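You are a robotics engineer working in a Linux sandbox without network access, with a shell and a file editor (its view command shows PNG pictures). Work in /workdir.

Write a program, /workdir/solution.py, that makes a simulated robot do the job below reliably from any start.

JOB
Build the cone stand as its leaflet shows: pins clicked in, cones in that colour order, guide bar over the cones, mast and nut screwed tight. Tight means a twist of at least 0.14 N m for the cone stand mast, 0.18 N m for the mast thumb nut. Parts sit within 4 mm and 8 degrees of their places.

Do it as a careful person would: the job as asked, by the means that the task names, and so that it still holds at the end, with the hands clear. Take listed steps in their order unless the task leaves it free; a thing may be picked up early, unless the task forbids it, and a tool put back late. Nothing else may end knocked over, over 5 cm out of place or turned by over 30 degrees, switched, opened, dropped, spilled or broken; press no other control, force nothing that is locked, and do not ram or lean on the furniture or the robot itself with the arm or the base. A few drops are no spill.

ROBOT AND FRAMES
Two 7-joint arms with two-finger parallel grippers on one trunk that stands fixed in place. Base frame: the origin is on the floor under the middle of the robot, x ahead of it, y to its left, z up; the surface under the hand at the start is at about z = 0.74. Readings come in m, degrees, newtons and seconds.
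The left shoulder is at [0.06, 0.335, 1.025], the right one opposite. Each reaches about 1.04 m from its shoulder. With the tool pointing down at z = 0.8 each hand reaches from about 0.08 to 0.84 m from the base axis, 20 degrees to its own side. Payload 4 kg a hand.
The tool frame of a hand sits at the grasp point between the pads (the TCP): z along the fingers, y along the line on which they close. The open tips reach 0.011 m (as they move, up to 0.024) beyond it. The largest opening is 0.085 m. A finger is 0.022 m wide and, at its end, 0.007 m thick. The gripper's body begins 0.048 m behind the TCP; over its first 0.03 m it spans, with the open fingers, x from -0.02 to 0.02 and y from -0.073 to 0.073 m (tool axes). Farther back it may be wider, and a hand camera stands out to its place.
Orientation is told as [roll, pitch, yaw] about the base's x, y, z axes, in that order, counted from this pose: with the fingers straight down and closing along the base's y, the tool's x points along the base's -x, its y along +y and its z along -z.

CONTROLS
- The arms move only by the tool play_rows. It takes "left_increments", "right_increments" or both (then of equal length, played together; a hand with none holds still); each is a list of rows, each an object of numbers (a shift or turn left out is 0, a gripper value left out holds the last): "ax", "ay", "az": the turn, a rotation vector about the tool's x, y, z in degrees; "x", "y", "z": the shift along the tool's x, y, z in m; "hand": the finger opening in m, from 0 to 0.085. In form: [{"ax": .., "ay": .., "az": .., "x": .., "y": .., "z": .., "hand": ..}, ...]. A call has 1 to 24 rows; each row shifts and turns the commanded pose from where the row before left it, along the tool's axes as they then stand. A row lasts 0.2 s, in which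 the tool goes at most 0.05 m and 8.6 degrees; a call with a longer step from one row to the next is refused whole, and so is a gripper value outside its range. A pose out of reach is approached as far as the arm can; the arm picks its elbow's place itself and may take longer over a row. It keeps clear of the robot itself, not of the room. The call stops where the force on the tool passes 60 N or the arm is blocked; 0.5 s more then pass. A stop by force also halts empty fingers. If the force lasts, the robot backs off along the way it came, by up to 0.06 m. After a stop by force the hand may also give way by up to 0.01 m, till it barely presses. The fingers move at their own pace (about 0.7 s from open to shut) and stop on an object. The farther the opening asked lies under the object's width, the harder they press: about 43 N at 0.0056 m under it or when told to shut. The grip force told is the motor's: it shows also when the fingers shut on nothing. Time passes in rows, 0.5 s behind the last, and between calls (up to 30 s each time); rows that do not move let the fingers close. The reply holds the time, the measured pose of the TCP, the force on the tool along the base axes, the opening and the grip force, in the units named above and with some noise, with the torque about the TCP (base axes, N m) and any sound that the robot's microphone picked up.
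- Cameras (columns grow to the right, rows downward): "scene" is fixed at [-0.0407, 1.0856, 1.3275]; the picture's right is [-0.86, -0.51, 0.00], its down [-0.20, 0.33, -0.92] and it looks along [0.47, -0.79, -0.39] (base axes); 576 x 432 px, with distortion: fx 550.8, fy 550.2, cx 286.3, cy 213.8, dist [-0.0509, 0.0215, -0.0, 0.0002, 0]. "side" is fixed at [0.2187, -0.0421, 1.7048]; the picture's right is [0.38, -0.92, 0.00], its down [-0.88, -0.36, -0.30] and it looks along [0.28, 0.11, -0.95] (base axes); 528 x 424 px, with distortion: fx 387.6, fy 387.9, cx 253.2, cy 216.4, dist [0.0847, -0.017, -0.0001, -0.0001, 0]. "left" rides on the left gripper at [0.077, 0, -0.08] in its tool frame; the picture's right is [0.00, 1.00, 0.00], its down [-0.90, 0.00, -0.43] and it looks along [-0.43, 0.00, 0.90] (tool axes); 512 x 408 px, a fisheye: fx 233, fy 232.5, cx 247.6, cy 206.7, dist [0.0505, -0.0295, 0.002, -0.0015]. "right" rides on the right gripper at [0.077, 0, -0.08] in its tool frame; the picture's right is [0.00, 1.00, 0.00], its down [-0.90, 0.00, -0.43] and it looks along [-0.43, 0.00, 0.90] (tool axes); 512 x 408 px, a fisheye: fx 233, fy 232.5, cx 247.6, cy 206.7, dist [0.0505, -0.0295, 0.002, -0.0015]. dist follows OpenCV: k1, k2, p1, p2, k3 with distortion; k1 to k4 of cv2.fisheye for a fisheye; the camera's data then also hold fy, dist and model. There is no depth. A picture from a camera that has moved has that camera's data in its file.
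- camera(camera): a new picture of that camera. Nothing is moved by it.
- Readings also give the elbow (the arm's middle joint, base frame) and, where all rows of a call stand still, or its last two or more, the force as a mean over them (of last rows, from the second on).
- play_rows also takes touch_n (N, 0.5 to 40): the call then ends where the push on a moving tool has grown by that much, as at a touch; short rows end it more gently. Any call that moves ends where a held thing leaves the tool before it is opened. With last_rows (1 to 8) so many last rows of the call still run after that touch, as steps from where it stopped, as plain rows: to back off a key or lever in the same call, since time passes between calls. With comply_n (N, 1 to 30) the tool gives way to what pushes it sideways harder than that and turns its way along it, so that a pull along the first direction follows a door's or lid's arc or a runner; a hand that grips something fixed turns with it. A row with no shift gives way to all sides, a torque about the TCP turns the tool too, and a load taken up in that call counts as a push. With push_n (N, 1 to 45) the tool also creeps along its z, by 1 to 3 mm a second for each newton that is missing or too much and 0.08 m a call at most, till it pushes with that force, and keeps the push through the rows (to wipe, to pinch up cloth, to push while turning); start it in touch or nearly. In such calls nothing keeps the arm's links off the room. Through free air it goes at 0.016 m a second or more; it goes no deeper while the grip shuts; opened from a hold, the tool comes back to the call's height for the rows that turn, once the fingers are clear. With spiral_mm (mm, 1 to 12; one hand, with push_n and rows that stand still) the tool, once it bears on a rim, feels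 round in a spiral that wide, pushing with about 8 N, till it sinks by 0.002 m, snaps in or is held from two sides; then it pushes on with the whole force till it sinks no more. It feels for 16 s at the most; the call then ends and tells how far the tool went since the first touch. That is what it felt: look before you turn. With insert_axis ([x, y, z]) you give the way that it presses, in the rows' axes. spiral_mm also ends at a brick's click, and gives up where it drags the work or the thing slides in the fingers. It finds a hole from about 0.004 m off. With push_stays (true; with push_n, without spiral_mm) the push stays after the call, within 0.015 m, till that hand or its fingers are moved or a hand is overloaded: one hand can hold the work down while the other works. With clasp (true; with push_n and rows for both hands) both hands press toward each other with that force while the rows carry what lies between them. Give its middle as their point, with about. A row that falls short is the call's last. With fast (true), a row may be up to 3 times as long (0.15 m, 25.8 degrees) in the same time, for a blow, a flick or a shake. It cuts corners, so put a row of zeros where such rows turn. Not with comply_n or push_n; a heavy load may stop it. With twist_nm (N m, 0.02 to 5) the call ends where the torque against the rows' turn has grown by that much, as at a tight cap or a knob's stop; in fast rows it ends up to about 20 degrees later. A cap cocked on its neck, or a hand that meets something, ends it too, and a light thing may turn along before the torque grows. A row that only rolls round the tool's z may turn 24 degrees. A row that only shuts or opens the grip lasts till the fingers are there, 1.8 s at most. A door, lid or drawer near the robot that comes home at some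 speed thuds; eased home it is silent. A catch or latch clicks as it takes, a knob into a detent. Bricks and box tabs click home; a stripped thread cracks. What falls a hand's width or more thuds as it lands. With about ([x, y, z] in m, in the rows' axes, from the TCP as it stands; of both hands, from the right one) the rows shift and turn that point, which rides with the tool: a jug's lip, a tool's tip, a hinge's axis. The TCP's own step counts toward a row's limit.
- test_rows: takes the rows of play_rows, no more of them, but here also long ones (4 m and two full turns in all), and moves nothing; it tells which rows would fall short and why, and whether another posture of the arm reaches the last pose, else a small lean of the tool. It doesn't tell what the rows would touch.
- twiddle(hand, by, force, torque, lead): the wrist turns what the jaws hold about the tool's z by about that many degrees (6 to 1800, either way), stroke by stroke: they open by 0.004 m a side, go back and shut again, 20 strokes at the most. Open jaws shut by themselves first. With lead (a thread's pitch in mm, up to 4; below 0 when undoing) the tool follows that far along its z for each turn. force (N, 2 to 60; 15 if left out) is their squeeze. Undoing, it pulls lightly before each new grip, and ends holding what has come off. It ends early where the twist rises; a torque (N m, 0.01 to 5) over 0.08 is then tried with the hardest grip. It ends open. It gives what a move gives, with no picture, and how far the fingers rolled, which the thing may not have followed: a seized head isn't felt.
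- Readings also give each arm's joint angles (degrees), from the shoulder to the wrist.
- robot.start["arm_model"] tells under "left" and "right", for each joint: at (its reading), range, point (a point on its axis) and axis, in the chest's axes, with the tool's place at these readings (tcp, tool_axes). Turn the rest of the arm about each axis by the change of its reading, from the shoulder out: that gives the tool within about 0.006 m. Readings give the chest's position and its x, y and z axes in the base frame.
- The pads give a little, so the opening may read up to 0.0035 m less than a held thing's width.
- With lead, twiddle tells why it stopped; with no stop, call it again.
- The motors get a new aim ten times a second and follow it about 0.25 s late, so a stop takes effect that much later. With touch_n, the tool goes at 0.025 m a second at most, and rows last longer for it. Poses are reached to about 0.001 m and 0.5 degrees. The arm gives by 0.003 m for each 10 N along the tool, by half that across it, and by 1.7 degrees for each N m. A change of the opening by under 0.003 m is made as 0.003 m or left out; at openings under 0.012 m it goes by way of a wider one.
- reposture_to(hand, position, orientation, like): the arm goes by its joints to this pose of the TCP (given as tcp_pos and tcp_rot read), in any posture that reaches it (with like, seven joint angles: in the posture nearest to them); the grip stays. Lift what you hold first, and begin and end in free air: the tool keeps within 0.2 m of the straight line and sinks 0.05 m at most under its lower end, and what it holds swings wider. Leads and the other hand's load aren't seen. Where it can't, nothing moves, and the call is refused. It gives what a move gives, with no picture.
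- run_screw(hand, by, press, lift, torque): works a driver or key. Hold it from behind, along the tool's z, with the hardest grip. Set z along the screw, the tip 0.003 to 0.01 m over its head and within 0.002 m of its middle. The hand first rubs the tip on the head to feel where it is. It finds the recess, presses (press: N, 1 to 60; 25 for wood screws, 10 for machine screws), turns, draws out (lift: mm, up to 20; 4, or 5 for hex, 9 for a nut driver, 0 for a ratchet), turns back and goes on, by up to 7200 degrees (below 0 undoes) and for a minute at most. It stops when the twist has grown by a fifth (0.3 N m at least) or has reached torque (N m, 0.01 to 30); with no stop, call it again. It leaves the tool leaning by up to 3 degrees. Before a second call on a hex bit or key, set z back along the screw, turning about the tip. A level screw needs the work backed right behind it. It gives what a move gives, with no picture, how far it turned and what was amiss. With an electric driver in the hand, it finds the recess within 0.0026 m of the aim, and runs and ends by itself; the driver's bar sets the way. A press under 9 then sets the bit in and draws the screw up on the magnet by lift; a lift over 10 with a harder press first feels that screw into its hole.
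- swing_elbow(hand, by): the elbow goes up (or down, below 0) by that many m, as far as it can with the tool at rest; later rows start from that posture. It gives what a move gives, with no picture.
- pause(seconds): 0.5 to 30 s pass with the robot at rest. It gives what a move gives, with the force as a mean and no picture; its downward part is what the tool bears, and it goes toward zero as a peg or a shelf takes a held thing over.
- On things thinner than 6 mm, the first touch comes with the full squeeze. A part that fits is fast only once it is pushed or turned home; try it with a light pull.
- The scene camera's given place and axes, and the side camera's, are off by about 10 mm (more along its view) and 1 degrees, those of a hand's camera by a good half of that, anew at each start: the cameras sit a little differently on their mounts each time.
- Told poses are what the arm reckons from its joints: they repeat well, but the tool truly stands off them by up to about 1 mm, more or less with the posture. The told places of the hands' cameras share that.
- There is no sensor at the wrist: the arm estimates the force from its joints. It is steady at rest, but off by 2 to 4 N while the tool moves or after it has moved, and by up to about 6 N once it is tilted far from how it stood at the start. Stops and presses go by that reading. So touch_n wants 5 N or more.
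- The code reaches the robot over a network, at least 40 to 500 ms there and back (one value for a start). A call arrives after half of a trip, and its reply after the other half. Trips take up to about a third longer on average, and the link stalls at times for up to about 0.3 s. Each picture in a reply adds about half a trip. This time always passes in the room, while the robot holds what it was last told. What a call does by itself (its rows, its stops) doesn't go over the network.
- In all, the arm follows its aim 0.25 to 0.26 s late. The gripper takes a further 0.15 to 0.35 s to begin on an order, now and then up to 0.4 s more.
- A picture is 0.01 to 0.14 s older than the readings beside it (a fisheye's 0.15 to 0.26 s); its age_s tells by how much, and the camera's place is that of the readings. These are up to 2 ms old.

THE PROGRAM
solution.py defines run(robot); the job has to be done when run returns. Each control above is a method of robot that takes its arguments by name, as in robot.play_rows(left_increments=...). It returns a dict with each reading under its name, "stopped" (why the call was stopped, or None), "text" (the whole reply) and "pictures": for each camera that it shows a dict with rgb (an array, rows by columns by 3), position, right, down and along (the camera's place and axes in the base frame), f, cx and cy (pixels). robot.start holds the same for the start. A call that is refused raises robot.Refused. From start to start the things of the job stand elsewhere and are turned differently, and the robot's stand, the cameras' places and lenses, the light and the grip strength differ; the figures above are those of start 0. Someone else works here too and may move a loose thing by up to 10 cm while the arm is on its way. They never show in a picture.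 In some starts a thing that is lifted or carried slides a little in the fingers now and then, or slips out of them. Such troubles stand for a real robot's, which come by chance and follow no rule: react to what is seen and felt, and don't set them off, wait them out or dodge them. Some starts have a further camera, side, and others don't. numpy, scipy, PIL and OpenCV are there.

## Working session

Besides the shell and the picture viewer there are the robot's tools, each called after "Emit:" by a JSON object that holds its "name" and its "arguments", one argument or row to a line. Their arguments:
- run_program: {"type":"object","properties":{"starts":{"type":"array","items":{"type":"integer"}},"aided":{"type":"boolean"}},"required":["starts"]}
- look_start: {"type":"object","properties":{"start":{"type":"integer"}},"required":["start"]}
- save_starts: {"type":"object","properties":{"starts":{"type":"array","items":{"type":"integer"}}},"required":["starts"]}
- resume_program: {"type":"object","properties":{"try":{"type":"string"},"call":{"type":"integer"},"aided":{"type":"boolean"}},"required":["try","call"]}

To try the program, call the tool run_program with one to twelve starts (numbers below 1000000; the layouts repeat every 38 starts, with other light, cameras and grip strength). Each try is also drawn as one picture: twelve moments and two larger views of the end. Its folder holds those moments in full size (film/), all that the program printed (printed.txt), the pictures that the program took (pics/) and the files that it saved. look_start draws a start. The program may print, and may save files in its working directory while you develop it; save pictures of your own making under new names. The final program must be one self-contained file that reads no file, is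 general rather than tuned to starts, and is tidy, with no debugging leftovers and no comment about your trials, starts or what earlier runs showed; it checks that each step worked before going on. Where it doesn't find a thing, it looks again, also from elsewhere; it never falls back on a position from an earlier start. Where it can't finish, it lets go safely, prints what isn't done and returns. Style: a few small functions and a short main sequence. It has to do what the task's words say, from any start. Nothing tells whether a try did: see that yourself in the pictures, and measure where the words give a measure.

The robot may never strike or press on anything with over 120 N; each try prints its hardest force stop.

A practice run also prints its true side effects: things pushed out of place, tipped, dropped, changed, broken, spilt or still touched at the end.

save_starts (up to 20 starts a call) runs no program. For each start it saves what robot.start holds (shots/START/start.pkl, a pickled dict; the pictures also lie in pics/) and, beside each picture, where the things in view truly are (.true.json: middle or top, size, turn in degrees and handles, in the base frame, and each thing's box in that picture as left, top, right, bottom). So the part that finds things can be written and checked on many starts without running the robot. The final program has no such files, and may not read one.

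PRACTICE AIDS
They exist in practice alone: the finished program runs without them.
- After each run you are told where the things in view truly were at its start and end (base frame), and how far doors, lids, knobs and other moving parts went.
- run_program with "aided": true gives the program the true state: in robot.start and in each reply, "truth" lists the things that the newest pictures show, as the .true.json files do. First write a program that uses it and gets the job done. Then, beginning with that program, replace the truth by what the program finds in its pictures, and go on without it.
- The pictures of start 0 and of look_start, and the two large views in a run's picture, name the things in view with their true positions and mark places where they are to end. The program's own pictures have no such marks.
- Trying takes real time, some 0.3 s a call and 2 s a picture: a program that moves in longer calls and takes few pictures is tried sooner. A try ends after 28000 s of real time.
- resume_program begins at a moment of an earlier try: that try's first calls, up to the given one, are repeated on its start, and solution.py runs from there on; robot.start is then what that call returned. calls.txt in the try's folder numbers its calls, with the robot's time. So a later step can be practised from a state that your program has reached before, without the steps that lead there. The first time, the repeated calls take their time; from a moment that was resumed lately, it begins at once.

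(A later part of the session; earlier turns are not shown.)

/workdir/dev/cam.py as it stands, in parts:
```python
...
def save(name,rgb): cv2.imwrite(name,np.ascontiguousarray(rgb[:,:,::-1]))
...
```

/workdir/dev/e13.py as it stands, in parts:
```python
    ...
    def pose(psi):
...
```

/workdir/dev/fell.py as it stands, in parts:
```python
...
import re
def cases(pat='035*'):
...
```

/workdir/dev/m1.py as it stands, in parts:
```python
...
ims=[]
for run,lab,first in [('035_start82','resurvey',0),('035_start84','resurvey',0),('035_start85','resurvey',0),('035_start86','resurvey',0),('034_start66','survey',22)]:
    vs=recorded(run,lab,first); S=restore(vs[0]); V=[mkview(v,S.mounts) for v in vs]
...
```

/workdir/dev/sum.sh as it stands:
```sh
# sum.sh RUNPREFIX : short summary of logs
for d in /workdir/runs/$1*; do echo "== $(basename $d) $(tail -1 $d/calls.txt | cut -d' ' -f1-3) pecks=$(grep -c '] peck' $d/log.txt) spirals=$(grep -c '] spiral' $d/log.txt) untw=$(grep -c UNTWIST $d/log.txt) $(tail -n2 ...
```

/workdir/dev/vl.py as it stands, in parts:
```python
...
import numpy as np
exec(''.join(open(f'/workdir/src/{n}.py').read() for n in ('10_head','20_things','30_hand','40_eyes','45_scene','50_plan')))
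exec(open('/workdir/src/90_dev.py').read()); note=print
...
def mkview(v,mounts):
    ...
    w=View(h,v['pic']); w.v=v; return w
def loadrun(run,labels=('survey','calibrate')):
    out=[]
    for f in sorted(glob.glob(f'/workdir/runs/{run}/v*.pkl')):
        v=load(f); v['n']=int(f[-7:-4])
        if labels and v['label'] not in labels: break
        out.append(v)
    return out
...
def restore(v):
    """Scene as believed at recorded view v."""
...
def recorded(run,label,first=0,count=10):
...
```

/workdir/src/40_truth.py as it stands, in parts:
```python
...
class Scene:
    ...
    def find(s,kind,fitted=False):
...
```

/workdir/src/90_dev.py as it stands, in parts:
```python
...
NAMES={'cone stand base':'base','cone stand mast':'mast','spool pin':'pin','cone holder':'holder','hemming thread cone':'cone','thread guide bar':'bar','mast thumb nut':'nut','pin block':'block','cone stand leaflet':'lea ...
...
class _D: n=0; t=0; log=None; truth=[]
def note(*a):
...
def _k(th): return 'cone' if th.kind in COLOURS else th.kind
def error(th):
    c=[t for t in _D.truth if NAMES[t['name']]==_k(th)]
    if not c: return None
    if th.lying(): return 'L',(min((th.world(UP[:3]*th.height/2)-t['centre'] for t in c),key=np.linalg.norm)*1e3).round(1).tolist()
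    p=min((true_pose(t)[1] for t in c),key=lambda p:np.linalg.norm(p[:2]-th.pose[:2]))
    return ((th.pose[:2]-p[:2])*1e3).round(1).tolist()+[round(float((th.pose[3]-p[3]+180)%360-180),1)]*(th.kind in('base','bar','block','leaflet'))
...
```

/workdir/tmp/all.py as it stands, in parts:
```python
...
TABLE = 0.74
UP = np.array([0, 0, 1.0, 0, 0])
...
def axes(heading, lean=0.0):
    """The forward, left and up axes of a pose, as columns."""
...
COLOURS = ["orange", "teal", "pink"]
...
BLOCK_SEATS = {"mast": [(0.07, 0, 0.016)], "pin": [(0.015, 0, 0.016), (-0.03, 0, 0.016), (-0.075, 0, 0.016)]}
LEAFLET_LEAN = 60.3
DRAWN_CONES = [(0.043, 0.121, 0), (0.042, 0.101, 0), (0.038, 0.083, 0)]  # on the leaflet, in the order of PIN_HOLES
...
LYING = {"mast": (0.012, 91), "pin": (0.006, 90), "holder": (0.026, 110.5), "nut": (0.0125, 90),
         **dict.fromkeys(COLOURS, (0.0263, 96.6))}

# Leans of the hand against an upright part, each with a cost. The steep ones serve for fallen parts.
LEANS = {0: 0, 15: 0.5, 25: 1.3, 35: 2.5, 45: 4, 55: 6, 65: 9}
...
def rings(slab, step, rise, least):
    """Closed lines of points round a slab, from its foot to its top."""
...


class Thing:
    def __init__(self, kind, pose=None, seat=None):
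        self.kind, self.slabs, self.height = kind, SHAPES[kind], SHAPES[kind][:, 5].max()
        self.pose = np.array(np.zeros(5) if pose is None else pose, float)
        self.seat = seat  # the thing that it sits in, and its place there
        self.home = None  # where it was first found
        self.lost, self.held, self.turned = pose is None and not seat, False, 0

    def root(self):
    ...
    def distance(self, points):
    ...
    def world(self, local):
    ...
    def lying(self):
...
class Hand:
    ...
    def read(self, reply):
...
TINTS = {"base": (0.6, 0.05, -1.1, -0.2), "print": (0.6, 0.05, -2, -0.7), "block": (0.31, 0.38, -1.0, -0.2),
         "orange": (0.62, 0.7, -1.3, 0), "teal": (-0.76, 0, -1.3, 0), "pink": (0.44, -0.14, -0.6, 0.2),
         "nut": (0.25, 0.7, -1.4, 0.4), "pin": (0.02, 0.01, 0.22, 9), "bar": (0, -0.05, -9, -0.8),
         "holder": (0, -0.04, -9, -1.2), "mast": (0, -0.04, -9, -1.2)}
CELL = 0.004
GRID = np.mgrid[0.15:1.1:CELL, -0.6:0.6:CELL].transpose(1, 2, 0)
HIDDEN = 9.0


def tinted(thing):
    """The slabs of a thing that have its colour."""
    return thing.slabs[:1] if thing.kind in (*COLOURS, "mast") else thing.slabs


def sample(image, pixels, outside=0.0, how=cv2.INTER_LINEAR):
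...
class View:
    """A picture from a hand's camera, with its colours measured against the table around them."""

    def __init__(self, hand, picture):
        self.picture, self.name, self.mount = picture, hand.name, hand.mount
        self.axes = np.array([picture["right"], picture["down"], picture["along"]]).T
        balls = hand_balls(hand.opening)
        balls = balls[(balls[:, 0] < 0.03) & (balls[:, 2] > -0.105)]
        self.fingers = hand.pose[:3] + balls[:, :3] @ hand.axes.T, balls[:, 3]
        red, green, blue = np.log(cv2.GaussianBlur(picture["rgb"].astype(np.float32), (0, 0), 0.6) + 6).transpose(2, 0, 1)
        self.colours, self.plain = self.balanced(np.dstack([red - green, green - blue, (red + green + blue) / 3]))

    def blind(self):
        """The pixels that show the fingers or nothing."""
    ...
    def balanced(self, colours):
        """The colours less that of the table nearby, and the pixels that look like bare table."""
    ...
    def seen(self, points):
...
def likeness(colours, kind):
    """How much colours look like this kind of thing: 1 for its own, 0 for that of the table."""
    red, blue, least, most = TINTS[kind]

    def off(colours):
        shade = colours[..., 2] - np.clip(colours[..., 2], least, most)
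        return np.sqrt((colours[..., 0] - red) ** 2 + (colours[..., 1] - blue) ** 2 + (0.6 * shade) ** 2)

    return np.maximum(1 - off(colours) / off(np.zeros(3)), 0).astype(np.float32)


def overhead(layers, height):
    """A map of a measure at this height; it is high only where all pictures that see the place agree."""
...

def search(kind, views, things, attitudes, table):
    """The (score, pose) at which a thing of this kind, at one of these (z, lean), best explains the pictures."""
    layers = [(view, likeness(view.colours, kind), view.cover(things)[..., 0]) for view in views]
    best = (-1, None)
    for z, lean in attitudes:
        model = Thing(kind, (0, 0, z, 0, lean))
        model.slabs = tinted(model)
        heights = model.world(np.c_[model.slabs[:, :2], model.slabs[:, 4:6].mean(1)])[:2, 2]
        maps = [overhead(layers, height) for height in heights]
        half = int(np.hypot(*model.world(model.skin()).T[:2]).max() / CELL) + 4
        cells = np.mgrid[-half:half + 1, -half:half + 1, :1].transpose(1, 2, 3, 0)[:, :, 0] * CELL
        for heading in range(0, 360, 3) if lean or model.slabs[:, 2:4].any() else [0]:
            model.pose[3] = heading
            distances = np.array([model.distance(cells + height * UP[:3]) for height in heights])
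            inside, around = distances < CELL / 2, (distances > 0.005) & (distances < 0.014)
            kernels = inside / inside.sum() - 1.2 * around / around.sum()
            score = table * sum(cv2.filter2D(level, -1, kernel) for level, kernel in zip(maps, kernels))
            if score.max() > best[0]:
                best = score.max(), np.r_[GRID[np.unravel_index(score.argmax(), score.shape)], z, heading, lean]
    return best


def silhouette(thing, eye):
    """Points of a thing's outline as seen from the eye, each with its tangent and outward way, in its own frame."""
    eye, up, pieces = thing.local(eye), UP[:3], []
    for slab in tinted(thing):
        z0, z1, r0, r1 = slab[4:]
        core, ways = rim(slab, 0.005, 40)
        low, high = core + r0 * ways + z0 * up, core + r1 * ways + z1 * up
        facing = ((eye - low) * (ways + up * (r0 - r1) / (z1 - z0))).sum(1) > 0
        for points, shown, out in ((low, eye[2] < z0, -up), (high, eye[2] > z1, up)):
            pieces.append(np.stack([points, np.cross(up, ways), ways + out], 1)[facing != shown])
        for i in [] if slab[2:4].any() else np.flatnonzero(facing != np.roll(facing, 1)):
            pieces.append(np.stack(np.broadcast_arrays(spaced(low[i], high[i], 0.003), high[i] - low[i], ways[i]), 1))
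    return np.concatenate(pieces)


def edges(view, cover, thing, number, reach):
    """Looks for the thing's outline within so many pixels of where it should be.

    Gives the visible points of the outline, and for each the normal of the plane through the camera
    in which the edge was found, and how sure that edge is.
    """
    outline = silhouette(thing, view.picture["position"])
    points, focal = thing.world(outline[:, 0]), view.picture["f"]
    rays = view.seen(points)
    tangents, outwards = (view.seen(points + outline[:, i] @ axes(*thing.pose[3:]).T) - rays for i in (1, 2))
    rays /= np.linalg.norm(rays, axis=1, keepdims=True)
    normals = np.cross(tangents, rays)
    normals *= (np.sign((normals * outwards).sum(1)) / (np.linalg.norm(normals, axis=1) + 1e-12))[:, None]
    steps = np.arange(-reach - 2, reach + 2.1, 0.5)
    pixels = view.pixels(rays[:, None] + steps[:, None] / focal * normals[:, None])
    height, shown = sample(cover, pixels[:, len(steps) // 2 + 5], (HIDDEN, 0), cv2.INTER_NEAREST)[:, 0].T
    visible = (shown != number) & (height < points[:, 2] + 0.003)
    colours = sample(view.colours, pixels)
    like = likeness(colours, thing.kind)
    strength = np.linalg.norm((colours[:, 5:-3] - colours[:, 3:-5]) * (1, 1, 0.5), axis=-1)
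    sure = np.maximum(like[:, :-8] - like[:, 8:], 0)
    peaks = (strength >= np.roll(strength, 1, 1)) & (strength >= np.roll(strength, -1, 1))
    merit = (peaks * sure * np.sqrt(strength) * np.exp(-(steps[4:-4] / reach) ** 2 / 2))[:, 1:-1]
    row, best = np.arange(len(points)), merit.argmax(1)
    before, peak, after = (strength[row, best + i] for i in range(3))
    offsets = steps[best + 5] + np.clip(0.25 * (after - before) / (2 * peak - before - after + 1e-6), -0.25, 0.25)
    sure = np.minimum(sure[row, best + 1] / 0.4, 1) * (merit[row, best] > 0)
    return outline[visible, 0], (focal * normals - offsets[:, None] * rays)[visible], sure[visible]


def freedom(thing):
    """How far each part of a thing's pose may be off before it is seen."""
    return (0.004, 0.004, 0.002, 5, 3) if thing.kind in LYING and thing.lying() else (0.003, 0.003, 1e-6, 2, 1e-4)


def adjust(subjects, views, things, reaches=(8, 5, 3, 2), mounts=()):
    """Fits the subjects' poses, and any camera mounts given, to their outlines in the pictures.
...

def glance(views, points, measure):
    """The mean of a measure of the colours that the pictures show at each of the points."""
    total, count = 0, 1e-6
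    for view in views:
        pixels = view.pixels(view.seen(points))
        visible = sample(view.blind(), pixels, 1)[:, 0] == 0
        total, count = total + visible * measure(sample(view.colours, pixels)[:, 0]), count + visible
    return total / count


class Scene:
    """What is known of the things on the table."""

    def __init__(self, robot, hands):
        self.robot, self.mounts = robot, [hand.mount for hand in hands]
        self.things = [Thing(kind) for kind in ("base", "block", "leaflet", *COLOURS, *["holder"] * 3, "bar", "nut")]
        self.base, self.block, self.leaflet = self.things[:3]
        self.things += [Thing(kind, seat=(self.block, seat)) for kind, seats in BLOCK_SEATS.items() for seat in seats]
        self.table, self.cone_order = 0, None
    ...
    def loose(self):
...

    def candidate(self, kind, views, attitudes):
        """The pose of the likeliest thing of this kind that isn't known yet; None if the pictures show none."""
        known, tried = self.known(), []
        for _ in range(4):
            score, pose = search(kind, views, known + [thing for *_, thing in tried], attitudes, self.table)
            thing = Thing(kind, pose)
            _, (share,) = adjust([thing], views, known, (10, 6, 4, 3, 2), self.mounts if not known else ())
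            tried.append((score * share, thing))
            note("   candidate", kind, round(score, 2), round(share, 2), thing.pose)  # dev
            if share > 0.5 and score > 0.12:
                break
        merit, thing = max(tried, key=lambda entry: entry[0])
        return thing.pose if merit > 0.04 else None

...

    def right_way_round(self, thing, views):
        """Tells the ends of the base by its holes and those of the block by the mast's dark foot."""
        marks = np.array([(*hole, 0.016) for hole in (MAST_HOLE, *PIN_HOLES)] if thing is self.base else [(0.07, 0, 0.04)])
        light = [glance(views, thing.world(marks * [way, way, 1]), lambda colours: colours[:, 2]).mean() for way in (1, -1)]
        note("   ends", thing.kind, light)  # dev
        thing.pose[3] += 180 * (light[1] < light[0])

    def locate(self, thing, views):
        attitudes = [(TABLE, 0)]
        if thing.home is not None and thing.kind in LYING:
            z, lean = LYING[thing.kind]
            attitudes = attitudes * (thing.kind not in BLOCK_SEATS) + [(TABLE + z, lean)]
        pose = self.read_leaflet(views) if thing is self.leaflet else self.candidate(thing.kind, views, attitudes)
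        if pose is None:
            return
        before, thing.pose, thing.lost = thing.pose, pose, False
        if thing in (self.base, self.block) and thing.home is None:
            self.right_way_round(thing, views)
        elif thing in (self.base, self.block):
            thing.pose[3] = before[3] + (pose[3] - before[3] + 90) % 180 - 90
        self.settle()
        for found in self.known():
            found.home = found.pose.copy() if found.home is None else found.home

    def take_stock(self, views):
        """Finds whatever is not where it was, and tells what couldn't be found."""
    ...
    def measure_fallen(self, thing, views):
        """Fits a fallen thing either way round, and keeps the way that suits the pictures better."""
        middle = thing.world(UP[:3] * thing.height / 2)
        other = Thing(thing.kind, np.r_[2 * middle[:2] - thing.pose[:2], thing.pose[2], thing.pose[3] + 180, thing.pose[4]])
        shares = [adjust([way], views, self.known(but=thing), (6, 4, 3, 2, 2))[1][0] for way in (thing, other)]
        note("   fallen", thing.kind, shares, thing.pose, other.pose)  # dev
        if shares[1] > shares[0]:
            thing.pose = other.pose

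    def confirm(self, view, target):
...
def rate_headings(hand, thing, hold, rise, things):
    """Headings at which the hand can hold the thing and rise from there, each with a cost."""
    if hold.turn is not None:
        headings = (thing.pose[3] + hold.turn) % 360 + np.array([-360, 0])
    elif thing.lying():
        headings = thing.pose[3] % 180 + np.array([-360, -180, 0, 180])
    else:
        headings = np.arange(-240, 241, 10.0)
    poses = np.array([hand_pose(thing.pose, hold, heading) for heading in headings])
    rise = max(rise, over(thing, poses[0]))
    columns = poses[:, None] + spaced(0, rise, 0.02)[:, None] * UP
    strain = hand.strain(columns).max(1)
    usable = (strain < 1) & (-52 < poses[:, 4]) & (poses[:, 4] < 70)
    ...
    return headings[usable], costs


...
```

View /workdir/tmp/a.png

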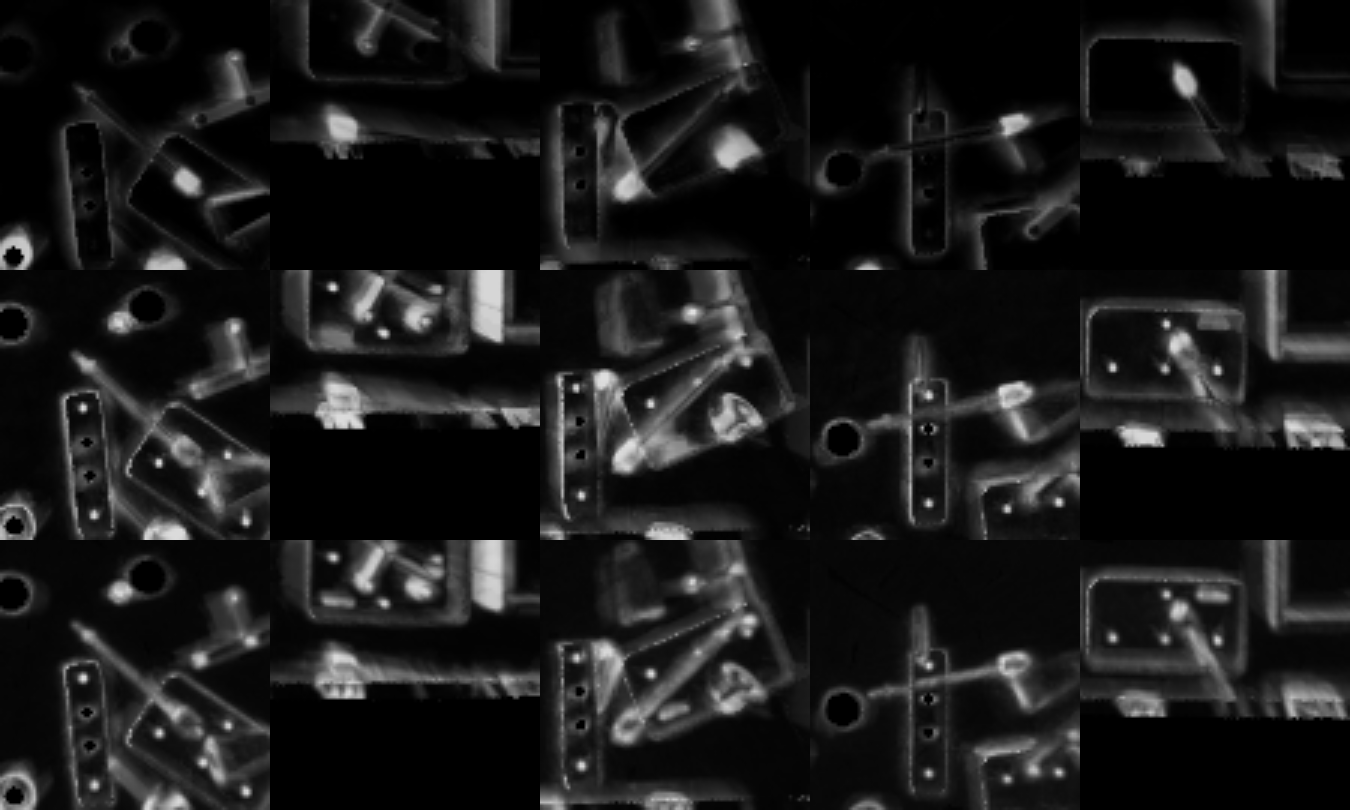

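```bash
cd /workdir && cp -r src old/src_ctx5a && cat > dev/ed.py <<'E'
def sub(f,a,b):
    f='/workdir/src/'+f+'.py'; s=open(f).read(); assert s.count(a)==1,(f,a,s.count(a)); open(f,'w').write(s.replace(a,b))
def between(f,a,z,b):
    """replace from the start of a up to (not including) z"""
    f='/workdir/src/'+f+'.py'; s=open(f).read(); assert s.count(a)==1,(f,a,s.count(a)); i=s.index(a); j=s.index(z,i) if z else len(s); open(f,'w').write(s[:i]+b+s[j:])
E
cd dev && python - <<'E'
from ed import *
sub('20_things','''        self.lost, self.held, self.turned = pose is None and not seat, False, 0
''','''        self.lost, self.held, self.fallen, self.turned = pose is None and not seat, False, False, 0
''')
sub('40_eyes','''    return thing.slabs[:1] if thing.kind in (*COLOURS, "mast") else thing.slabs
''','''    return thing.slabs[:1 if thing.kind in COLOURS else 2 if thing.kind == "mast" else None]
''')
sub('40_eyes','''        self.colours, self.plain = self.balanced(np.dstack([red - green, green - blue, (red + green + blue) / 3]))
''','''        light = (red + green + blue) / 3
        colours, self.plain = self.balanced(np.dstack([red - green, green - blue, light]))
        self.colours = np.dstack([colours, cv2.GaussianBlur(abs(cv2.Laplacian(light, -1, ksize=3)), (0, 0), 1)])
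''')
sub('40_eyes','''    """A picture from a hand's camera, with its colours measured against the table around them."""''','''    """A picture from a hand's camera: its colours, measured against the table around them, and how streaky it is."""''')
sub('40_eyes','''    return np.maximum(1 - off(colours) / off(np.zeros(3)), 0).astype(np.float32)
''','''    chrome = np.clip(colours[..., 3] / 0.6 - 0.2, 0, 0.8) if kind == "mast" else 0
    return np.maximum(1 - off(colours) / off(np.zeros(3)), chrome).astype(np.float32)
''')
sub('40_eyes','* (1, 1, 0.5), axis=-1)','* (1, 1, 0.5, 0), axis=-1)')
between('40_eyes','def search(','def silhouette','''def search(model, views, things, table):
    """Moves the model across the table to where it best explains the pictures, and tells how well it does."""
    layers = []
    for view in views:
        cover = view.cover(things)
        alike = np.array([False] + [TINTS.get(thing.kind) == TINTS[model.kind] for thing in things])[cover[..., 1].astype(int)]
        layers.append((view, likeness(view.colours, model.kind), cover[..., 0] + np.float32(HIDDEN) * alike))
    shape = Thing(model.kind, model.pose * [0, 0, 1, 0, 1])
    shape.slabs = tinted(shape)
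    heights = shape.world(np.c_[shape.slabs[:, :2], shape.slabs[:, 4:6].mean(1)])[:2, 2]
    maps = [np.max([overhead(layers, height + rise) for rise in (RISES if model.fallen else [0])], axis=0) for height in heights]
    half = int(np.hypot(*shape.world(shape.skin()).T[:2]).max() / CELL) + 4
    cells = np.mgrid[-half:half + 1, -half:half + 1, :1].transpose(1, 2, 3, 0)[:, :, 0] * CELL
    best = -1
    for heading in range(0, 360, 3) if shape.pose[4] or shape.slabs[:, 2:4].any() else [0]:
        shape.pose[3] = heading
        distances = np.array([shape.distance(cells + height * UP[:3]) for height in heights])
        inside, around = distances < CELL / 2, (distances > 0.005) & (distances < 0.014)
        kernels = inside / inside.sum() - 1.2 * around / around.sum()
        score = table * sum(cv2.filter2D(level, -1, kernel) for level, kernel in zip(maps, kernels))
        if score.max() > best:
            best, model.pose[:4] = score.max(), np.r_[GRID[np.unravel_index(score.argmax(), score.shape)], shape.pose[2:4]]
    return best


def glance(views, points, measure):
    """The mean of a measure of the colours that the pictures show at each of the points."""
    total, count = 0, 1e-6
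    for view in views:
        pixels = view.pixels(view.seen(points))
        visible = sample(view.blind(), pixels, 1) == 0
        total, count = total + visible * measure(sample(view.colours, pixels)), count + visible
    return (total / count).reshape(points.shape[:-1])


def prop_up(model, views):
    """Raises and tilts the model of a fallen thing to where the pictures show most of its colour."""
    skin = np.concatenate([np.concatenate(rings(slab * [1, 1, 1, 1, 1, 1, 0.7, 0.7], 0.02, 0.01, 6)) for slab in tinted(model)])
    middle = model.world(skin.mean(0))
    poses = np.array([model.pose + (0, 0, 0, 0, tilt) for tilt in (range(-30, 31, 3) if model.lying() else [0])])
    poses[:, :3] = middle - axes(poses[:, 3], poses[:, 4]) @ skin.mean(0)
    poses = np.concatenate([poses + UP * rise for rise in RISES])
    points = poses[:, None, :3] + skin @ np.swapaxes(axes(poses[:, 3], poses[:, 4]), 1, 2)
    like = glance(views, points, lambda colours: likeness(colours, model.kind)).mean(1)
    model.pose = poses[(like - (points[..., 2].min(1) < TABLE - 0.003)).argmax()]


''')
sub('40_eyes','HIDDEN = 9.0\n','HIDDEN = 9.0\nRISES = np.arange(0, 0.033, CELL)  # how much higher than on the bare table a fallen thing may lie\n')
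sub('40_eyes','''    return (0.004, 0.004, 0.002, 5, 3) if thing.kind in LYING and thing.lying() else''','''    return (0.004, 0.004, 0.003, 5, 3) if thing.fallen else''')
between('45_scene','def glance(','class Scene','')
between('45_scene','    def candidate(','    def right_way_round','''    def candidate(self, kind, views, z=0, lean=0, fallen=False):
        """The likeliest thing of this kind that isn't known yet, and what share of its outline is seen."""
        known, tried = self.known(), []
        for _ in range(4):
            thing = Thing(kind, (0, 0, TABLE + z, 0, lean))
            thing.fallen = fallen
            score = search(thing, views, known + [entry[2] for entry in tried], self.table)
            if fallen:
                prop_up(thing, views)
            _, (share,) = adjust([thing], views, known, (10, 6, 4, 3, 2), self.mounts if not known else ())
            tried.append((score, share, thing))
            note("   candidate", kind, fallen, round(score, 2), round(share, 2), thing.pose, error(thing))  # dev
            if share > 0.5 and score > 0.12:
                break
        score, share, thing = max(tried, key=lambda entry: entry[0] * entry[1])
        return share * (score * share > 0.04), thing

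    def read_leaflet(self, views):
        """Finds the leaflet by its two dark pictures, and reads the order of the cones from it."""
        share, found = self.candidate("print", views, lean=LEAFLET_LEAN)
        spots = found.world(np.array(DRAWN_CONES))
        like = {colour: glance(views, spots, lambda colours: likeness(colours, colour)) for colour in COLOURS}
        note("   order", like)  # dev
        self.cone_order = max(permutations(COLOURS), key=lambda order: sum(like[colour][i] for i, colour in enumerate(order)))
        found.pose[4] = 0
        return share, found

''')
between('45_scene','    def locate(','        if thing in (self.base, self.block) and thing.home is None','''    def whereabouts(self, thing, views):
        """The best find for a part that was seen before: it may have been moved, or have fallen anywhere."""
        finds = [(0, None)]
        if thing.kind not in BLOCK_SEATS:
            share, found = self.candidate(thing.kind, views)
            finds.append((1.15 * share, found))
        if finds[-1][0] < 0.8:
            finds += [self.candidate(thing.kind, views, *attitude, fallen=True) for attitude in ATTITUDES[thing.kind]]
        return max(finds, key=lambda find: find[0])

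    def locate(self, thing, views):
        if thing is self.leaflet:
            share, found = self.read_leaflet(views)
        elif thing.home is not None and thing.kind in ATTITUDES:
            share, found = self.whereabouts(thing, views)
        else:
            share, found = self.candidate(thing.kind, views)
        if not share:
            return
        before, thing.pose, thing.fallen, thing.lost = thing.pose, found.pose, found.fallen, False
''')
sub('45_scene','''        other = Thing(thing.kind, np.r_[2 * middle[:2] - thing.pose[:2], thing.pose[2], thing.pose[3] + 180, thing.pose[4]])
        shares = [adjust([way], views, self.known(but=thing), (6, 4, 3, 2, 2))[1][0] for way in (thing, other)]
        note("   fallen", thing.kind, shares, thing.pose, other.pose)  # dev
        if shares[1] > shares[0]:
            thing.pose = other.pose
''','''        ways = [thing.pose] + [np.r_[2 * middle - thing.pose[:3], thing.pose[3] + 180, 180 - thing.pose[4]]] * thing.lying()
        shares = []
        for thing.pose in ways:
            shares += list(adjust([thing], views, self.known(), (6, 4, 3, 2, 2))[1])
        thing.pose = ways[np.argmax(shares)]
        note("   fallen", thing.kind, np.array(shares), thing.pose, error(thing))  # dev
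''')
sub('20_things','''         **dict.fromkeys(COLOURS, (0.0263, 96.6))}
''','''         **dict.fromkeys(COLOURS, (0.0263, 96.6))}
ATTITUDES = {"bar": [(0, 0)], **{kind: [lying] + [(0, 0)] * (kind not in BLOCK_SEATS) for kind, lying in LYING.items()}}
''')
sub('90_dev','''    if th.lying(): return 'L',(min((th.world(UP[:3]*th.height/2)-t['centre'] for t in c),key=np.linalg.norm)*1e3).round(1).tolist()''','''    if th.fallen:
        m=th.world(np.array([.0288*(th.kind=='bar'),0,th.height/2])); t=min(c,key=lambda t:np.linalg.norm(m-t['centre']))
        return 'L',((m-t['centre'])*1e3).round(1).tolist(),'tilt',t['tilt']''')
sub('90_dev','''c=[t for t in _D.truth if NAMES[t['name']]==_k(th)]
    if not c''','''c=[t for t in _D.truth if NAMES[t['name']]==_k(th)] if th.kind!='print' else []
    if not c''')
sub('60_job','''            if thing.lying():
                self.scene.measure_fallen''','''            if thing.fallen:
                self.scene.measure_fallen''')
E
cat > m2.py <<'E'
from fell import *
import vl
def fmt(*a): print(*[str(x).replace('np.float64','') for x in a])
for run in sys.argv[1:]:
    lab,first=('resurvey',0) if run.startswith('035') else ('survey',int(run.split(':')[1])); run=run.split(':')[0]
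    vs=recorded(run,lab,first); S=restore(vs[0]); V=[mkview(v,S.mounts) for v in vs]; vl.note=fmt
    vl._D.truth=[t for v in vs for t in v['truth'] if t['name'] in NAMES]
    print('==',run,[t.kind for t in S.things if t.lost]); t0=time.time()
    print('missing',[t.kind for t in S.take_stock(V)],round(time.time()-t0),'s')
    for d,k,c,t,y,n in cases(run):
        th=min(S.loose(),key=lambda th:np.linalg.norm(th.world(UP[:3]*th.height/2)-c)+(vl._k(th)!=k))
        if th.fallen: S.measure_fallen(th,V+[mkview(v,S.mounts) for v in recorded(run,'calibrate',n,8)])
E
(python m2.py 035_start82 035_start83 035_start84 > /tmp/o1 2>&1 & python m2.py 035_start85 035_start86 034_start66:22 > /tmp/o2 2>&1; wait); cat /tmp/o1 /tmp/o2 | cut -c1-150
```

```text
== 035_start82 ['teal', 'holder', 'bar', 'nut', 'mast', 'pin']
   candidate teal False 0.41 0.27 [ 0.697  0.155  0.74  -0.047  0.   ] [-2.2, -21.6]
   candidate teal False 0.47 0.27 [ 0.692  0.19   0.74   0.127 -0.   ] [-7.0, 12.9]
   candidate teal False 0.06 0.26 [ 0.699  0.156  0.74  -0.07   0.   ] [-0.4, -21.1]
   candidate teal False 0.05 0.26 [ 0.699  0.156  0.74  -0.07   0.   ] [-0.4, -21.1]
   candidate teal True 0.56 0.68 [  0.71    0.132   0.79  284.541 105.498] ('L', [-0.6, 0.5, 0.4], 'tilt', 96)
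   candidate teal True 0.38 0.44 [ 0.709  0.193  0.721 -0.797 15.447] ('L', [-3.4, 16.1, -7.8], 'tilt', 96)
   candidate teal True 0.51 0.3 [ 0.704  0.156  0.739 -4.117  4.226] ('L', [1.4, -21.2, 12.2], 'tilt', 96)
   candidate teal True 0.11 0.24 [  0.706   0.159   0.763 -10.395   6.964] ('L', [1.6, -16.6, 35.4], 'tilt', 96)
   candidate teal True 0.05 0.09 [ 0.845  0.435  0.738 -0.185 -4.621] ('L', [150.1, 258.3, 11.3], 'tilt', 96)
   candidate holder False 0.27 0.37 [ 0.793  0.071  0.74   0.018 -0.   ] [8.4, -1.2]
   candidate holder False 0.1 0.11 [ 0.516  0.139  0.74  -0.02  -0.   ] [-269.0, 67.2]
   candidate holder False 0.09 0.18 [ 0.55   0.146  0.74  -0.114 -0.   ] [-234.9, 73.8]
   candidate holder False 0.08 0.14 [ 0.526  0.213  0.74   0.04  -0.   ] [-259.2, 140.5]
   candidate holder True 0.39 0.82 [  0.793   0.053   0.765 293.007 109.381] ('L', [-0.1, 0.3, -1.0], 'tilt', 110)
   candidate holder True 0.3 0.38 [  0.789   0.07    0.739   5.366 -10.535] ('L', [7.7, -2.1, 3.5], 'tilt', 110)
   candidate holder True 0.27 0.64 [ 0.664  0.099  0.735 -0.673 -0.783] ('L', [-121.0, 26.5, -0.8], 'tilt', 110)
   candidate bar False 0.27 0.71 [ 0.498  0.158  0.74  21.028 -0.   ] [-0.1, -0.7, 0.0]
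   candidate nut False 0.44 0.77 [ 0.49   0.007  0.74  -0.161 -0.   ] [-0.6, -0.4]
   candidate mast True 0.35 0.39 [  0.545   0.296   0.756 182.131  95.378] ('L', [53.8, 271.5, -14.4], 'tilt', 97)
   candidate mast True 0.3 0.59 [ 0.678  0.114  0.772 49.261 95.868] ('L', [0.5, -0.5, 0.9], 'tilt', 97)
   candidate pin True 0.42 0.78 [ 0.77   0.05   0.746 46.643 86.959] ('L', [-1.0, 0.3, 1.7], 'tilt', 90)
missing [] 37 s
Traceback (most recent call last):
  File "/workdir/dev/m2.py", line 12, in <module>
    if th.fallen: S.measure_fallen(th,V+[mkview(v,S.mounts) for v in recorded(run,'calibrate',n,8)])
                  ~~~~~~~~~~~~~~~~^^^^^^^^^^^^^^^^^^^^^^^^^^^^^^^^^^^^^^^^^^^^^^^^^^^^^^^^^^^^^^^^^^
  File "<string>", line 689, in measure_fallen
TypeError: can't multiply sequence by non-int of type 'numpy.bool'
== 035_start85 ['pink', 'holder', 'bar', 'nut', 'mast', 'pin']
   candidate pink False 0.47 0.32 [ 0.495  0.136  0.74  -0.668  0.   ] [19.1, 3.3]
   candidate pink False 0.34 0.27 [ 0.464  0.132  0.74  -0.388 -0.   ] [-11.9, -0.9]
   candidate pink False 0.13 0.07 [ 0.59   0.596  0.74  -0.014  0.   ] [113.6, 463.2]
   candidate pink False 0.13 0.15 [ 0.564  0.278  0.74  -0.008 -0.   ] [88.0, 144.7]
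   candidate pink True 0.66 0.79 [ 0.521  0.143  0.766 13.697 98.456] ('L', [-1.8, -1.6, -0.9], 'tilt', 96)
   candidate pink True 0.47 0.32 [0.495 0.137 0.748 7.414 2.745] ('L', [17.0, 3.4, 37.2], 'tilt', 96)
   candidate pink True 0.32 0.31 [ 0.462  0.133  0.744  2.187 -6.598] ('L', [-8.2, -0.0, 33.2], 'tilt', 96)
   candidate pink True 0.12 0.22 [ 0.567  0.277  0.753 -3.234  8.399] ('L', [83.9, 144.2, 41.3], 'tilt', 96)
   candidate pink True 0.16 0.31 [0.596 0.303 0.739 4.794 8.037] ('L', [113.2, 169.5, 27.5], 'tilt', 96)
   candidate holder False 0.27 0.3 [ 0.661  0.117  0.74  -0.029  0.   ] [39.4, -144.9]
   candidate holder False 0.11 0.16 [ 0.42   0.245  0.74  -0.095  0.   ] [-201.7, -17.1]
   candidate holder False 0.09 0.16 [ 0.581 -0.104  0.74   0.116 -0.   ] [60.7, 81.1]
   candidate holder False 0.09 0.14 [ 0.514  0.089  0.74   0.005 -0.   ] [-107.6, -173.2]
   candidate holder True 0.45 0.7 [  0.605   0.276   0.779 141.545 111.163] ('L', [-0.7, 0.9, -3.3], 'tilt', 110)
   candidate holder True 0.29 0.39 [ 0.664  0.121  0.731 -2.233 -3.999] ('L', [43.7, -141.0, -21.0], 'tilt', 110)
   candidate holder True 0.26 0.26 [ 0.617  0.263  0.748 -1.252  4.141] ('L', [-6.1, 1.0, -3.2], 'tilt', 110)
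   candidate holder True 0.15 0.26 [ 0.424  0.249  0.72   1.673 17.144] ('L', [-205.0, -13.7, -32.6], 'tilt', 110)
   candidate holder True 0.19 0.28 [  0.437   0.249   0.719 -19.154 -19.662] ('L', [-177.6, -15.8, -33.5], 'tilt', 110)
   candidate bar False 0.26 0.54 [  0.477   0.21    0.74  104.805  -0.   ] [-0.6, -1.4, -0.2]
   candidate bar True 0.21 0.55 [  0.477   0.209   0.741 104.363  -3.037] ('L', [-0.2, -1.4, -6.5], 'tilt', 11)
   candidate nut False 0.43 0.73 [0.569 0.093 0.74  0.018 0.   ] [-0.1, -2.3]
   candidate mast True 0.27 0.53 [  0.686   0.107   0.757 314.695  86.934] ('L', [0.5, -0.9, 0.2], 'tilt', 88)
   candidate pin True 0.14 0.45 [  0.649   0.084   0.741 343.632  85.301] ('L', [0.7, -0.7, -1.4], 'tilt', 90)
   candidate pin True 0.12 0.25 [  0.608   0.404   0.773 350.767 103.214] ('L', [-40.8, 314.2, 18.1], 'tilt', 90)
   candidate pin True 0.12 0.36 [  0.516   0.153   0.785 277.532 122.813] ('L', [-99.7, 89.6, 17.6], 'tilt', 90)
   candidate pin True 0.12 0.25 [  0.544   0.403   0.767 278.572 118.111] ('L', [-72.2, 341.7, 2.1], 'tilt', 90)
missing [] 49 s
Traceback (most recent call last):
  File "/workdir/dev/m2.py", line 12, in <module>
    if th.fallen: S.measure_fallen(th,V+[mkview(v,S.mounts) for v in recorded(run,'calibrate',n,8)])
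                  ~~~~~~~~~~~~~~~~^^^^^^^^^^^^^^^^^^^^^^^^^^^^^^^^^^^^^^^^^^^^^^^^^^^^^^^^^^^^^^^^^^
  File "<string>", line 689, in measure_fallen
TypeError: can't multiply sequence by non-int of type 'numpy.bool'
```

```bash
cd /workdir/dev && python - <<'E'
from ed import *
sub('45_scene','''        ways = [thing.pose] + [np.r_[2 * middle - thing.pose[:3], thing.pose[3] + 180, 180 - thing.pose[4]]] * thing.lying()
''','''        ways = [thing.pose, np.r_[2 * middle - thing.pose[:3], thing.pose[3] + 180, 180 - thing.pose[4]]][:1 + thing.lying()]
''')
E
cat > m2.py <<'E'
from fell import *
import vl
log=[]
for run in sys.argv[1:]:
    lab,first=('resurvey',0) if run.startswith('035') else ('survey',int(run.split(':')[1])); run=run.split(':')[0]
    vs=recorded(run,lab,first); S=restore(vs[0]); V=[mkview(v,S.mounts) for v in vs]; vl.note=lambda *a:log.append(a); log.clear()
    vl._D.truth=[t for v in vs for t in v['truth'] if t['name'] in NAMES]
    lost=[t for t in S.things if t.lost]; t0=time.time()
    print('==',run,'missing',[t.kind for t in S.take_stock(V)],round(time.time()-t0),'s')
    for th in S.loose():
        L=[a for a in log if 'cand' in a[0] and a[1]==th.kind]
        if not L or (th not in lost and (th.kind=='holder' or 0)): continue
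        print('  ',th.kind,' '.join(f"{'F' if a[2] else 'U'}{a[3]:.2f}/{a[4]:.2f}{'*' if a[5] is th.pose else ''}" for a in L if a[4]>.35 or a[5] is th.pose),vl.error(th),round(th.pose[4]),end=' ')
        n=[n for d,k,c,t,y,n in cases(run) if k==vl._k(th) and np.linalg.norm(th.world(UP[:3]*th.height/2)-c)<.05]
        if th.fallen:
            S.measure_fallen(th,V+([mkview(v,S.mounts) for v in recorded(run,'calibrate',n[0],8)] if n else [])); print('->',log[-1][2].round(2),vl.error(th)[1],th.pose[3:].round(),end='')
        print()
E
(python m2.py 035_start82 035_start83 035_start84 034_start77:28 033_start38:20 > /tmp/o1 2>&1 & python m2.py 035_start85 035_start86 034_start66:22 034_start79:50 > /tmp/o2 2>&1; wait); cat /tmp/o1 /tmp/o2 | cut -c1-200
```

```text
== 035_start82 missing [] 36 s
   teal F0.56/0.68* F0.38/0.44 ('L', [-0.6, 0.5, 0.4], 'tilt', 96) 105 -> [0.64 0.27] [-0.4, 1.4, 0.2] [288.  98.]
   holder U0.27/0.37 F0.39/0.82* F0.30/0.38 F0.27/0.64 ('L', [-0.1, 0.3, -1.0], 'tilt', 110) 109 -> [0.75 0.28] [-0.4, 0.4, -0.3] [293. 109.]
   bar U0.27/0.71* [-0.1, -0.7, 0.0] 0 
   nut U0.44/0.77* [-0.6, -0.4] 0 
   mast F0.35/0.39 F0.30/0.59* ('L', [0.5, -0.5, 0.9], 'tilt', 97) 96 -> [0.47 0.33] [0.9, 0.2, 0.9] [49. 96.]
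   pin F0.42/0.78* ('L', [-1.0, 0.3, 1.7], 'tilt', 90) 87 -> [0.64 0.66] [-0.9, 0.3, 0.8] [225.  93.]
== 035_start83 missing [] 43 s
   orange F0.55/0.79* ('L', [-0.1, 0.7, 0.2], 'tilt', 96) 102 -> [0.82 0.34] [-0.0, 0.7, 0.6] [305.  97.]
   holder U0.37/0.69* F0.40/0.38 F0.37/0.45 F0.37/0.73 [0.3, 0.8] 0 
   bar U0.24/0.75* [-0.6, -0.1, 0.0] 0 
   nut U0.41/0.80* [-0.1, 0.2] 0 
   mast F0.34/0.46 F0.34/0.59* ('L', [0.4, 0.3, -0.1], 'tilt', 97) 96 -> [0.48 0.34] [0.5, 0.1, -0.5] [35. 97.]
   pin F0.40/0.72* ('L', [-0.5, 1.5, 1.5], 'tilt', 90) 97 -> [0.59 0.55] [-0.4, 0.3, 0.2] [265.  92.]
== 035_start84 missing [] 74 s
   teal F0.61/0.71* ('L', [-1.3, -2.0, 1.2], 'tilt', 96) 89 -> [0.66 0.4 ] [-1.1, -1.4, 0.4] [37. 94.]
   holder F0.46/0.51 F0.32/0.39 F0.31/0.58* ('L', [111.6, 246.1, -18.0], 'tilt', 0) 33 -> [0.64] [113.7, 247.1, -17.4] [-3. 42.]
   bar F0.21/0.59* ('L', [-0.7, -1.7, 1.5], 'tilt', 0) -1 -> [0.55] [-0.4, -1.0, 1.1] [151.   1.]
   nut U0.21/0.50 F0.46/0.68 F0.50/0.88* ('L', [-0.7, -2.1, 3.4], 'tilt', 0) 0 -> [0.7] [-1.0, -0.8, 3.2] [-6.  1.]
   mast F0.24/0.41 F0.24/0.42 F0.24/0.42* F0.24/0.42 ('L', [9.9, -250.0, -3.5], 'tilt', 91) 93 -> [0.41 0.47] [11.1, -251.8, -3.5] [449.  89.]
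   pin F0.17/0.40* F0.10/0.52 ('L', [3.5, 2.1, 18.2], 'tilt', 90) 121 -> [0.33 0.41] [-0.2, 0.3, 6.3] [453.  79.]
== 034_start77 missing [] 3 s
   teal U0.35/0.78* [0.2, -0.1] 0 
   nut U0.58/0.82* [0.4, -0.3] 0 
== 033_start38 missing [] 4 s
   mast F0.32/0.58* ('L', [0.6, 0.6, 0.3], 'tilt', 101) 101 -> [0.59 0.45] [0.4, 0.7, 0.2] [345. 101.]
== 035_start85 missing [] 53 s
   pink F0.66/0.79* ('L', [-1.8, -1.6, -0.9], 'tilt', 96) 98 -> [0.71 0.32] [-2.1, -1.6, 0.1] [14. 98.]
   holder F0.45/0.70* F0.29/0.39 ('L', [-0.7, 0.9, -3.3], 'tilt', 110) 111 -> [0.6  0.25] [-0.4, -0.2, 0.8] [141. 110.]
   bar U0.26/0.54* F0.21/0.55 [-0.6, -1.4, -0.2] 0 
   nut U0.43/0.73* [-0.1, -2.3] 0 
   mast F0.27/0.53* ('L', [0.5, -0.9, 0.2], 'tilt', 88) 87 -> [0.45 0.35] [1.0, -0.9, 0.3] [314.  89.]
   pin F0.14/0.45* F0.12/0.36 ('L', [0.7, -0.7, -1.4], 'tilt', 90) 85 -> [0.33 0.33] [0.4, -1.0, -0.7] [523.  91.]
== 035_start86 missing [] 59 s
   pink F0.57/0.65* ('L', [-1.8, 3.1, 1.7], 'tilt', 96) 107 -> [0.62 0.33] [-1.1, 1.5, 2.2] [297. 100.]
   holder U0.39/0.63* F0.30/0.36 F0.25/0.49 F0.30/0.43 F0.25/0.61 [-0.6, -0.4] 0 
   bar F0.18/0.36 F0.17/0.46* ('L', [0.0, 0.0, 0.7], 'tilt', 1) 0 -> [0.47] [0.4, 0.4, 1.1] [220.  -0.]
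   mast F0.35/0.52* ('L', [111.5, 315.5, -23.5], 'tilt', 80) 92 -> [0.52 0.45] [111.4, 315.7, -23.8] [181.  91.]
   pin F0.26/0.63* ('L', [0.8, 0.8, 1.6], 'tilt', 90) 97 -> [0.51 0.43] [0.6, 0.3, 0.5] [279.  94.]
== 034_start66 missing [] 4 s
   mast F0.29/0.64* ('L', [-0.9, 1.0, -0.1], 'tilt', 97) 96 -> [0.65 0.46] [-0.7, 1.1, -0.0] [211.  96.]
== 034_start79 missing [] 2 s
   holder U0.46/0.84* [-0.6, -0.8] 0 
```

```bash
cd /workdir/dev && cat > m3.py <<'E'
from fell import *
import vl
vl.note=lambda *a:None
out=[]
for d,k,c,t,y,n in cases():
    if k!='pin': continue
    run=d.split('/')[-1]; vs=recorded(run,'resurvey'); S=restore(vs[0]); V=[mkview(v,S.mounts) for v in vs]; C=[mkview(v,S.mounts) for v in recorded(run,'calibrate',n,8)]
    best=None
    for h in ([y+90] if t==90 else [y+90,y-90,y+60,y+120,y-60,y-120]):
        th=Thing('pin',(0,0,0,h,t)); th.pose[:3]=c-th.world(UP[:3]*.04); th.fallen=True
        s=adjust([th],V+C,S.known(),(6,4,3,2,2))[1][0]
        if best is None or s>best[0]: best=s,th
    out.append((run,best[1],C,V))
pickle.dump([(r,th.pose,[w.v for w in C],[w.v for w in V]) for r,th,C,V in out],open('/workdir/tmp/pins.pkl','wb'))
rows=[]
for run,th,C,V in out:
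    ims=[]
    for w in C:
        ax=axes(*th.pose[3:])[:,2]; side=np.cross(ax,w.picture['position']-th.pose[:3]); side/=np.linalg.norm(side)
        P=th.pose[:3]+np.arange(-.012,.092,.0005)[:,None,None]*ax+np.arange(-.014,.014,.0005)[None,:,None]*side
        px=w.pixels(w.seen(P)); im=sample(w.colours,px)[...,2]; ims.append(np.where(sample(w.blind(),px,1)>0,np.nan,im))
    while len(ims)<8: ims.append(ims[0]*np.nan)
    ims.append(np.nanmean(ims,0)); rows.append(np.nan_to_num(np.hstack(ims),nan=-1))
im=np.clip(128+200*np.vstack([np.hstack(rows[i:i+2]) for i in (0,2,4)]),0,255).astype(np.uint8)
save('/workdir/tmp/a.png',np.dstack([cv2.resize(im,None,fx=1.4,fy=1.4)]*3))
E
python m3.py
```

```text
(no output)
```

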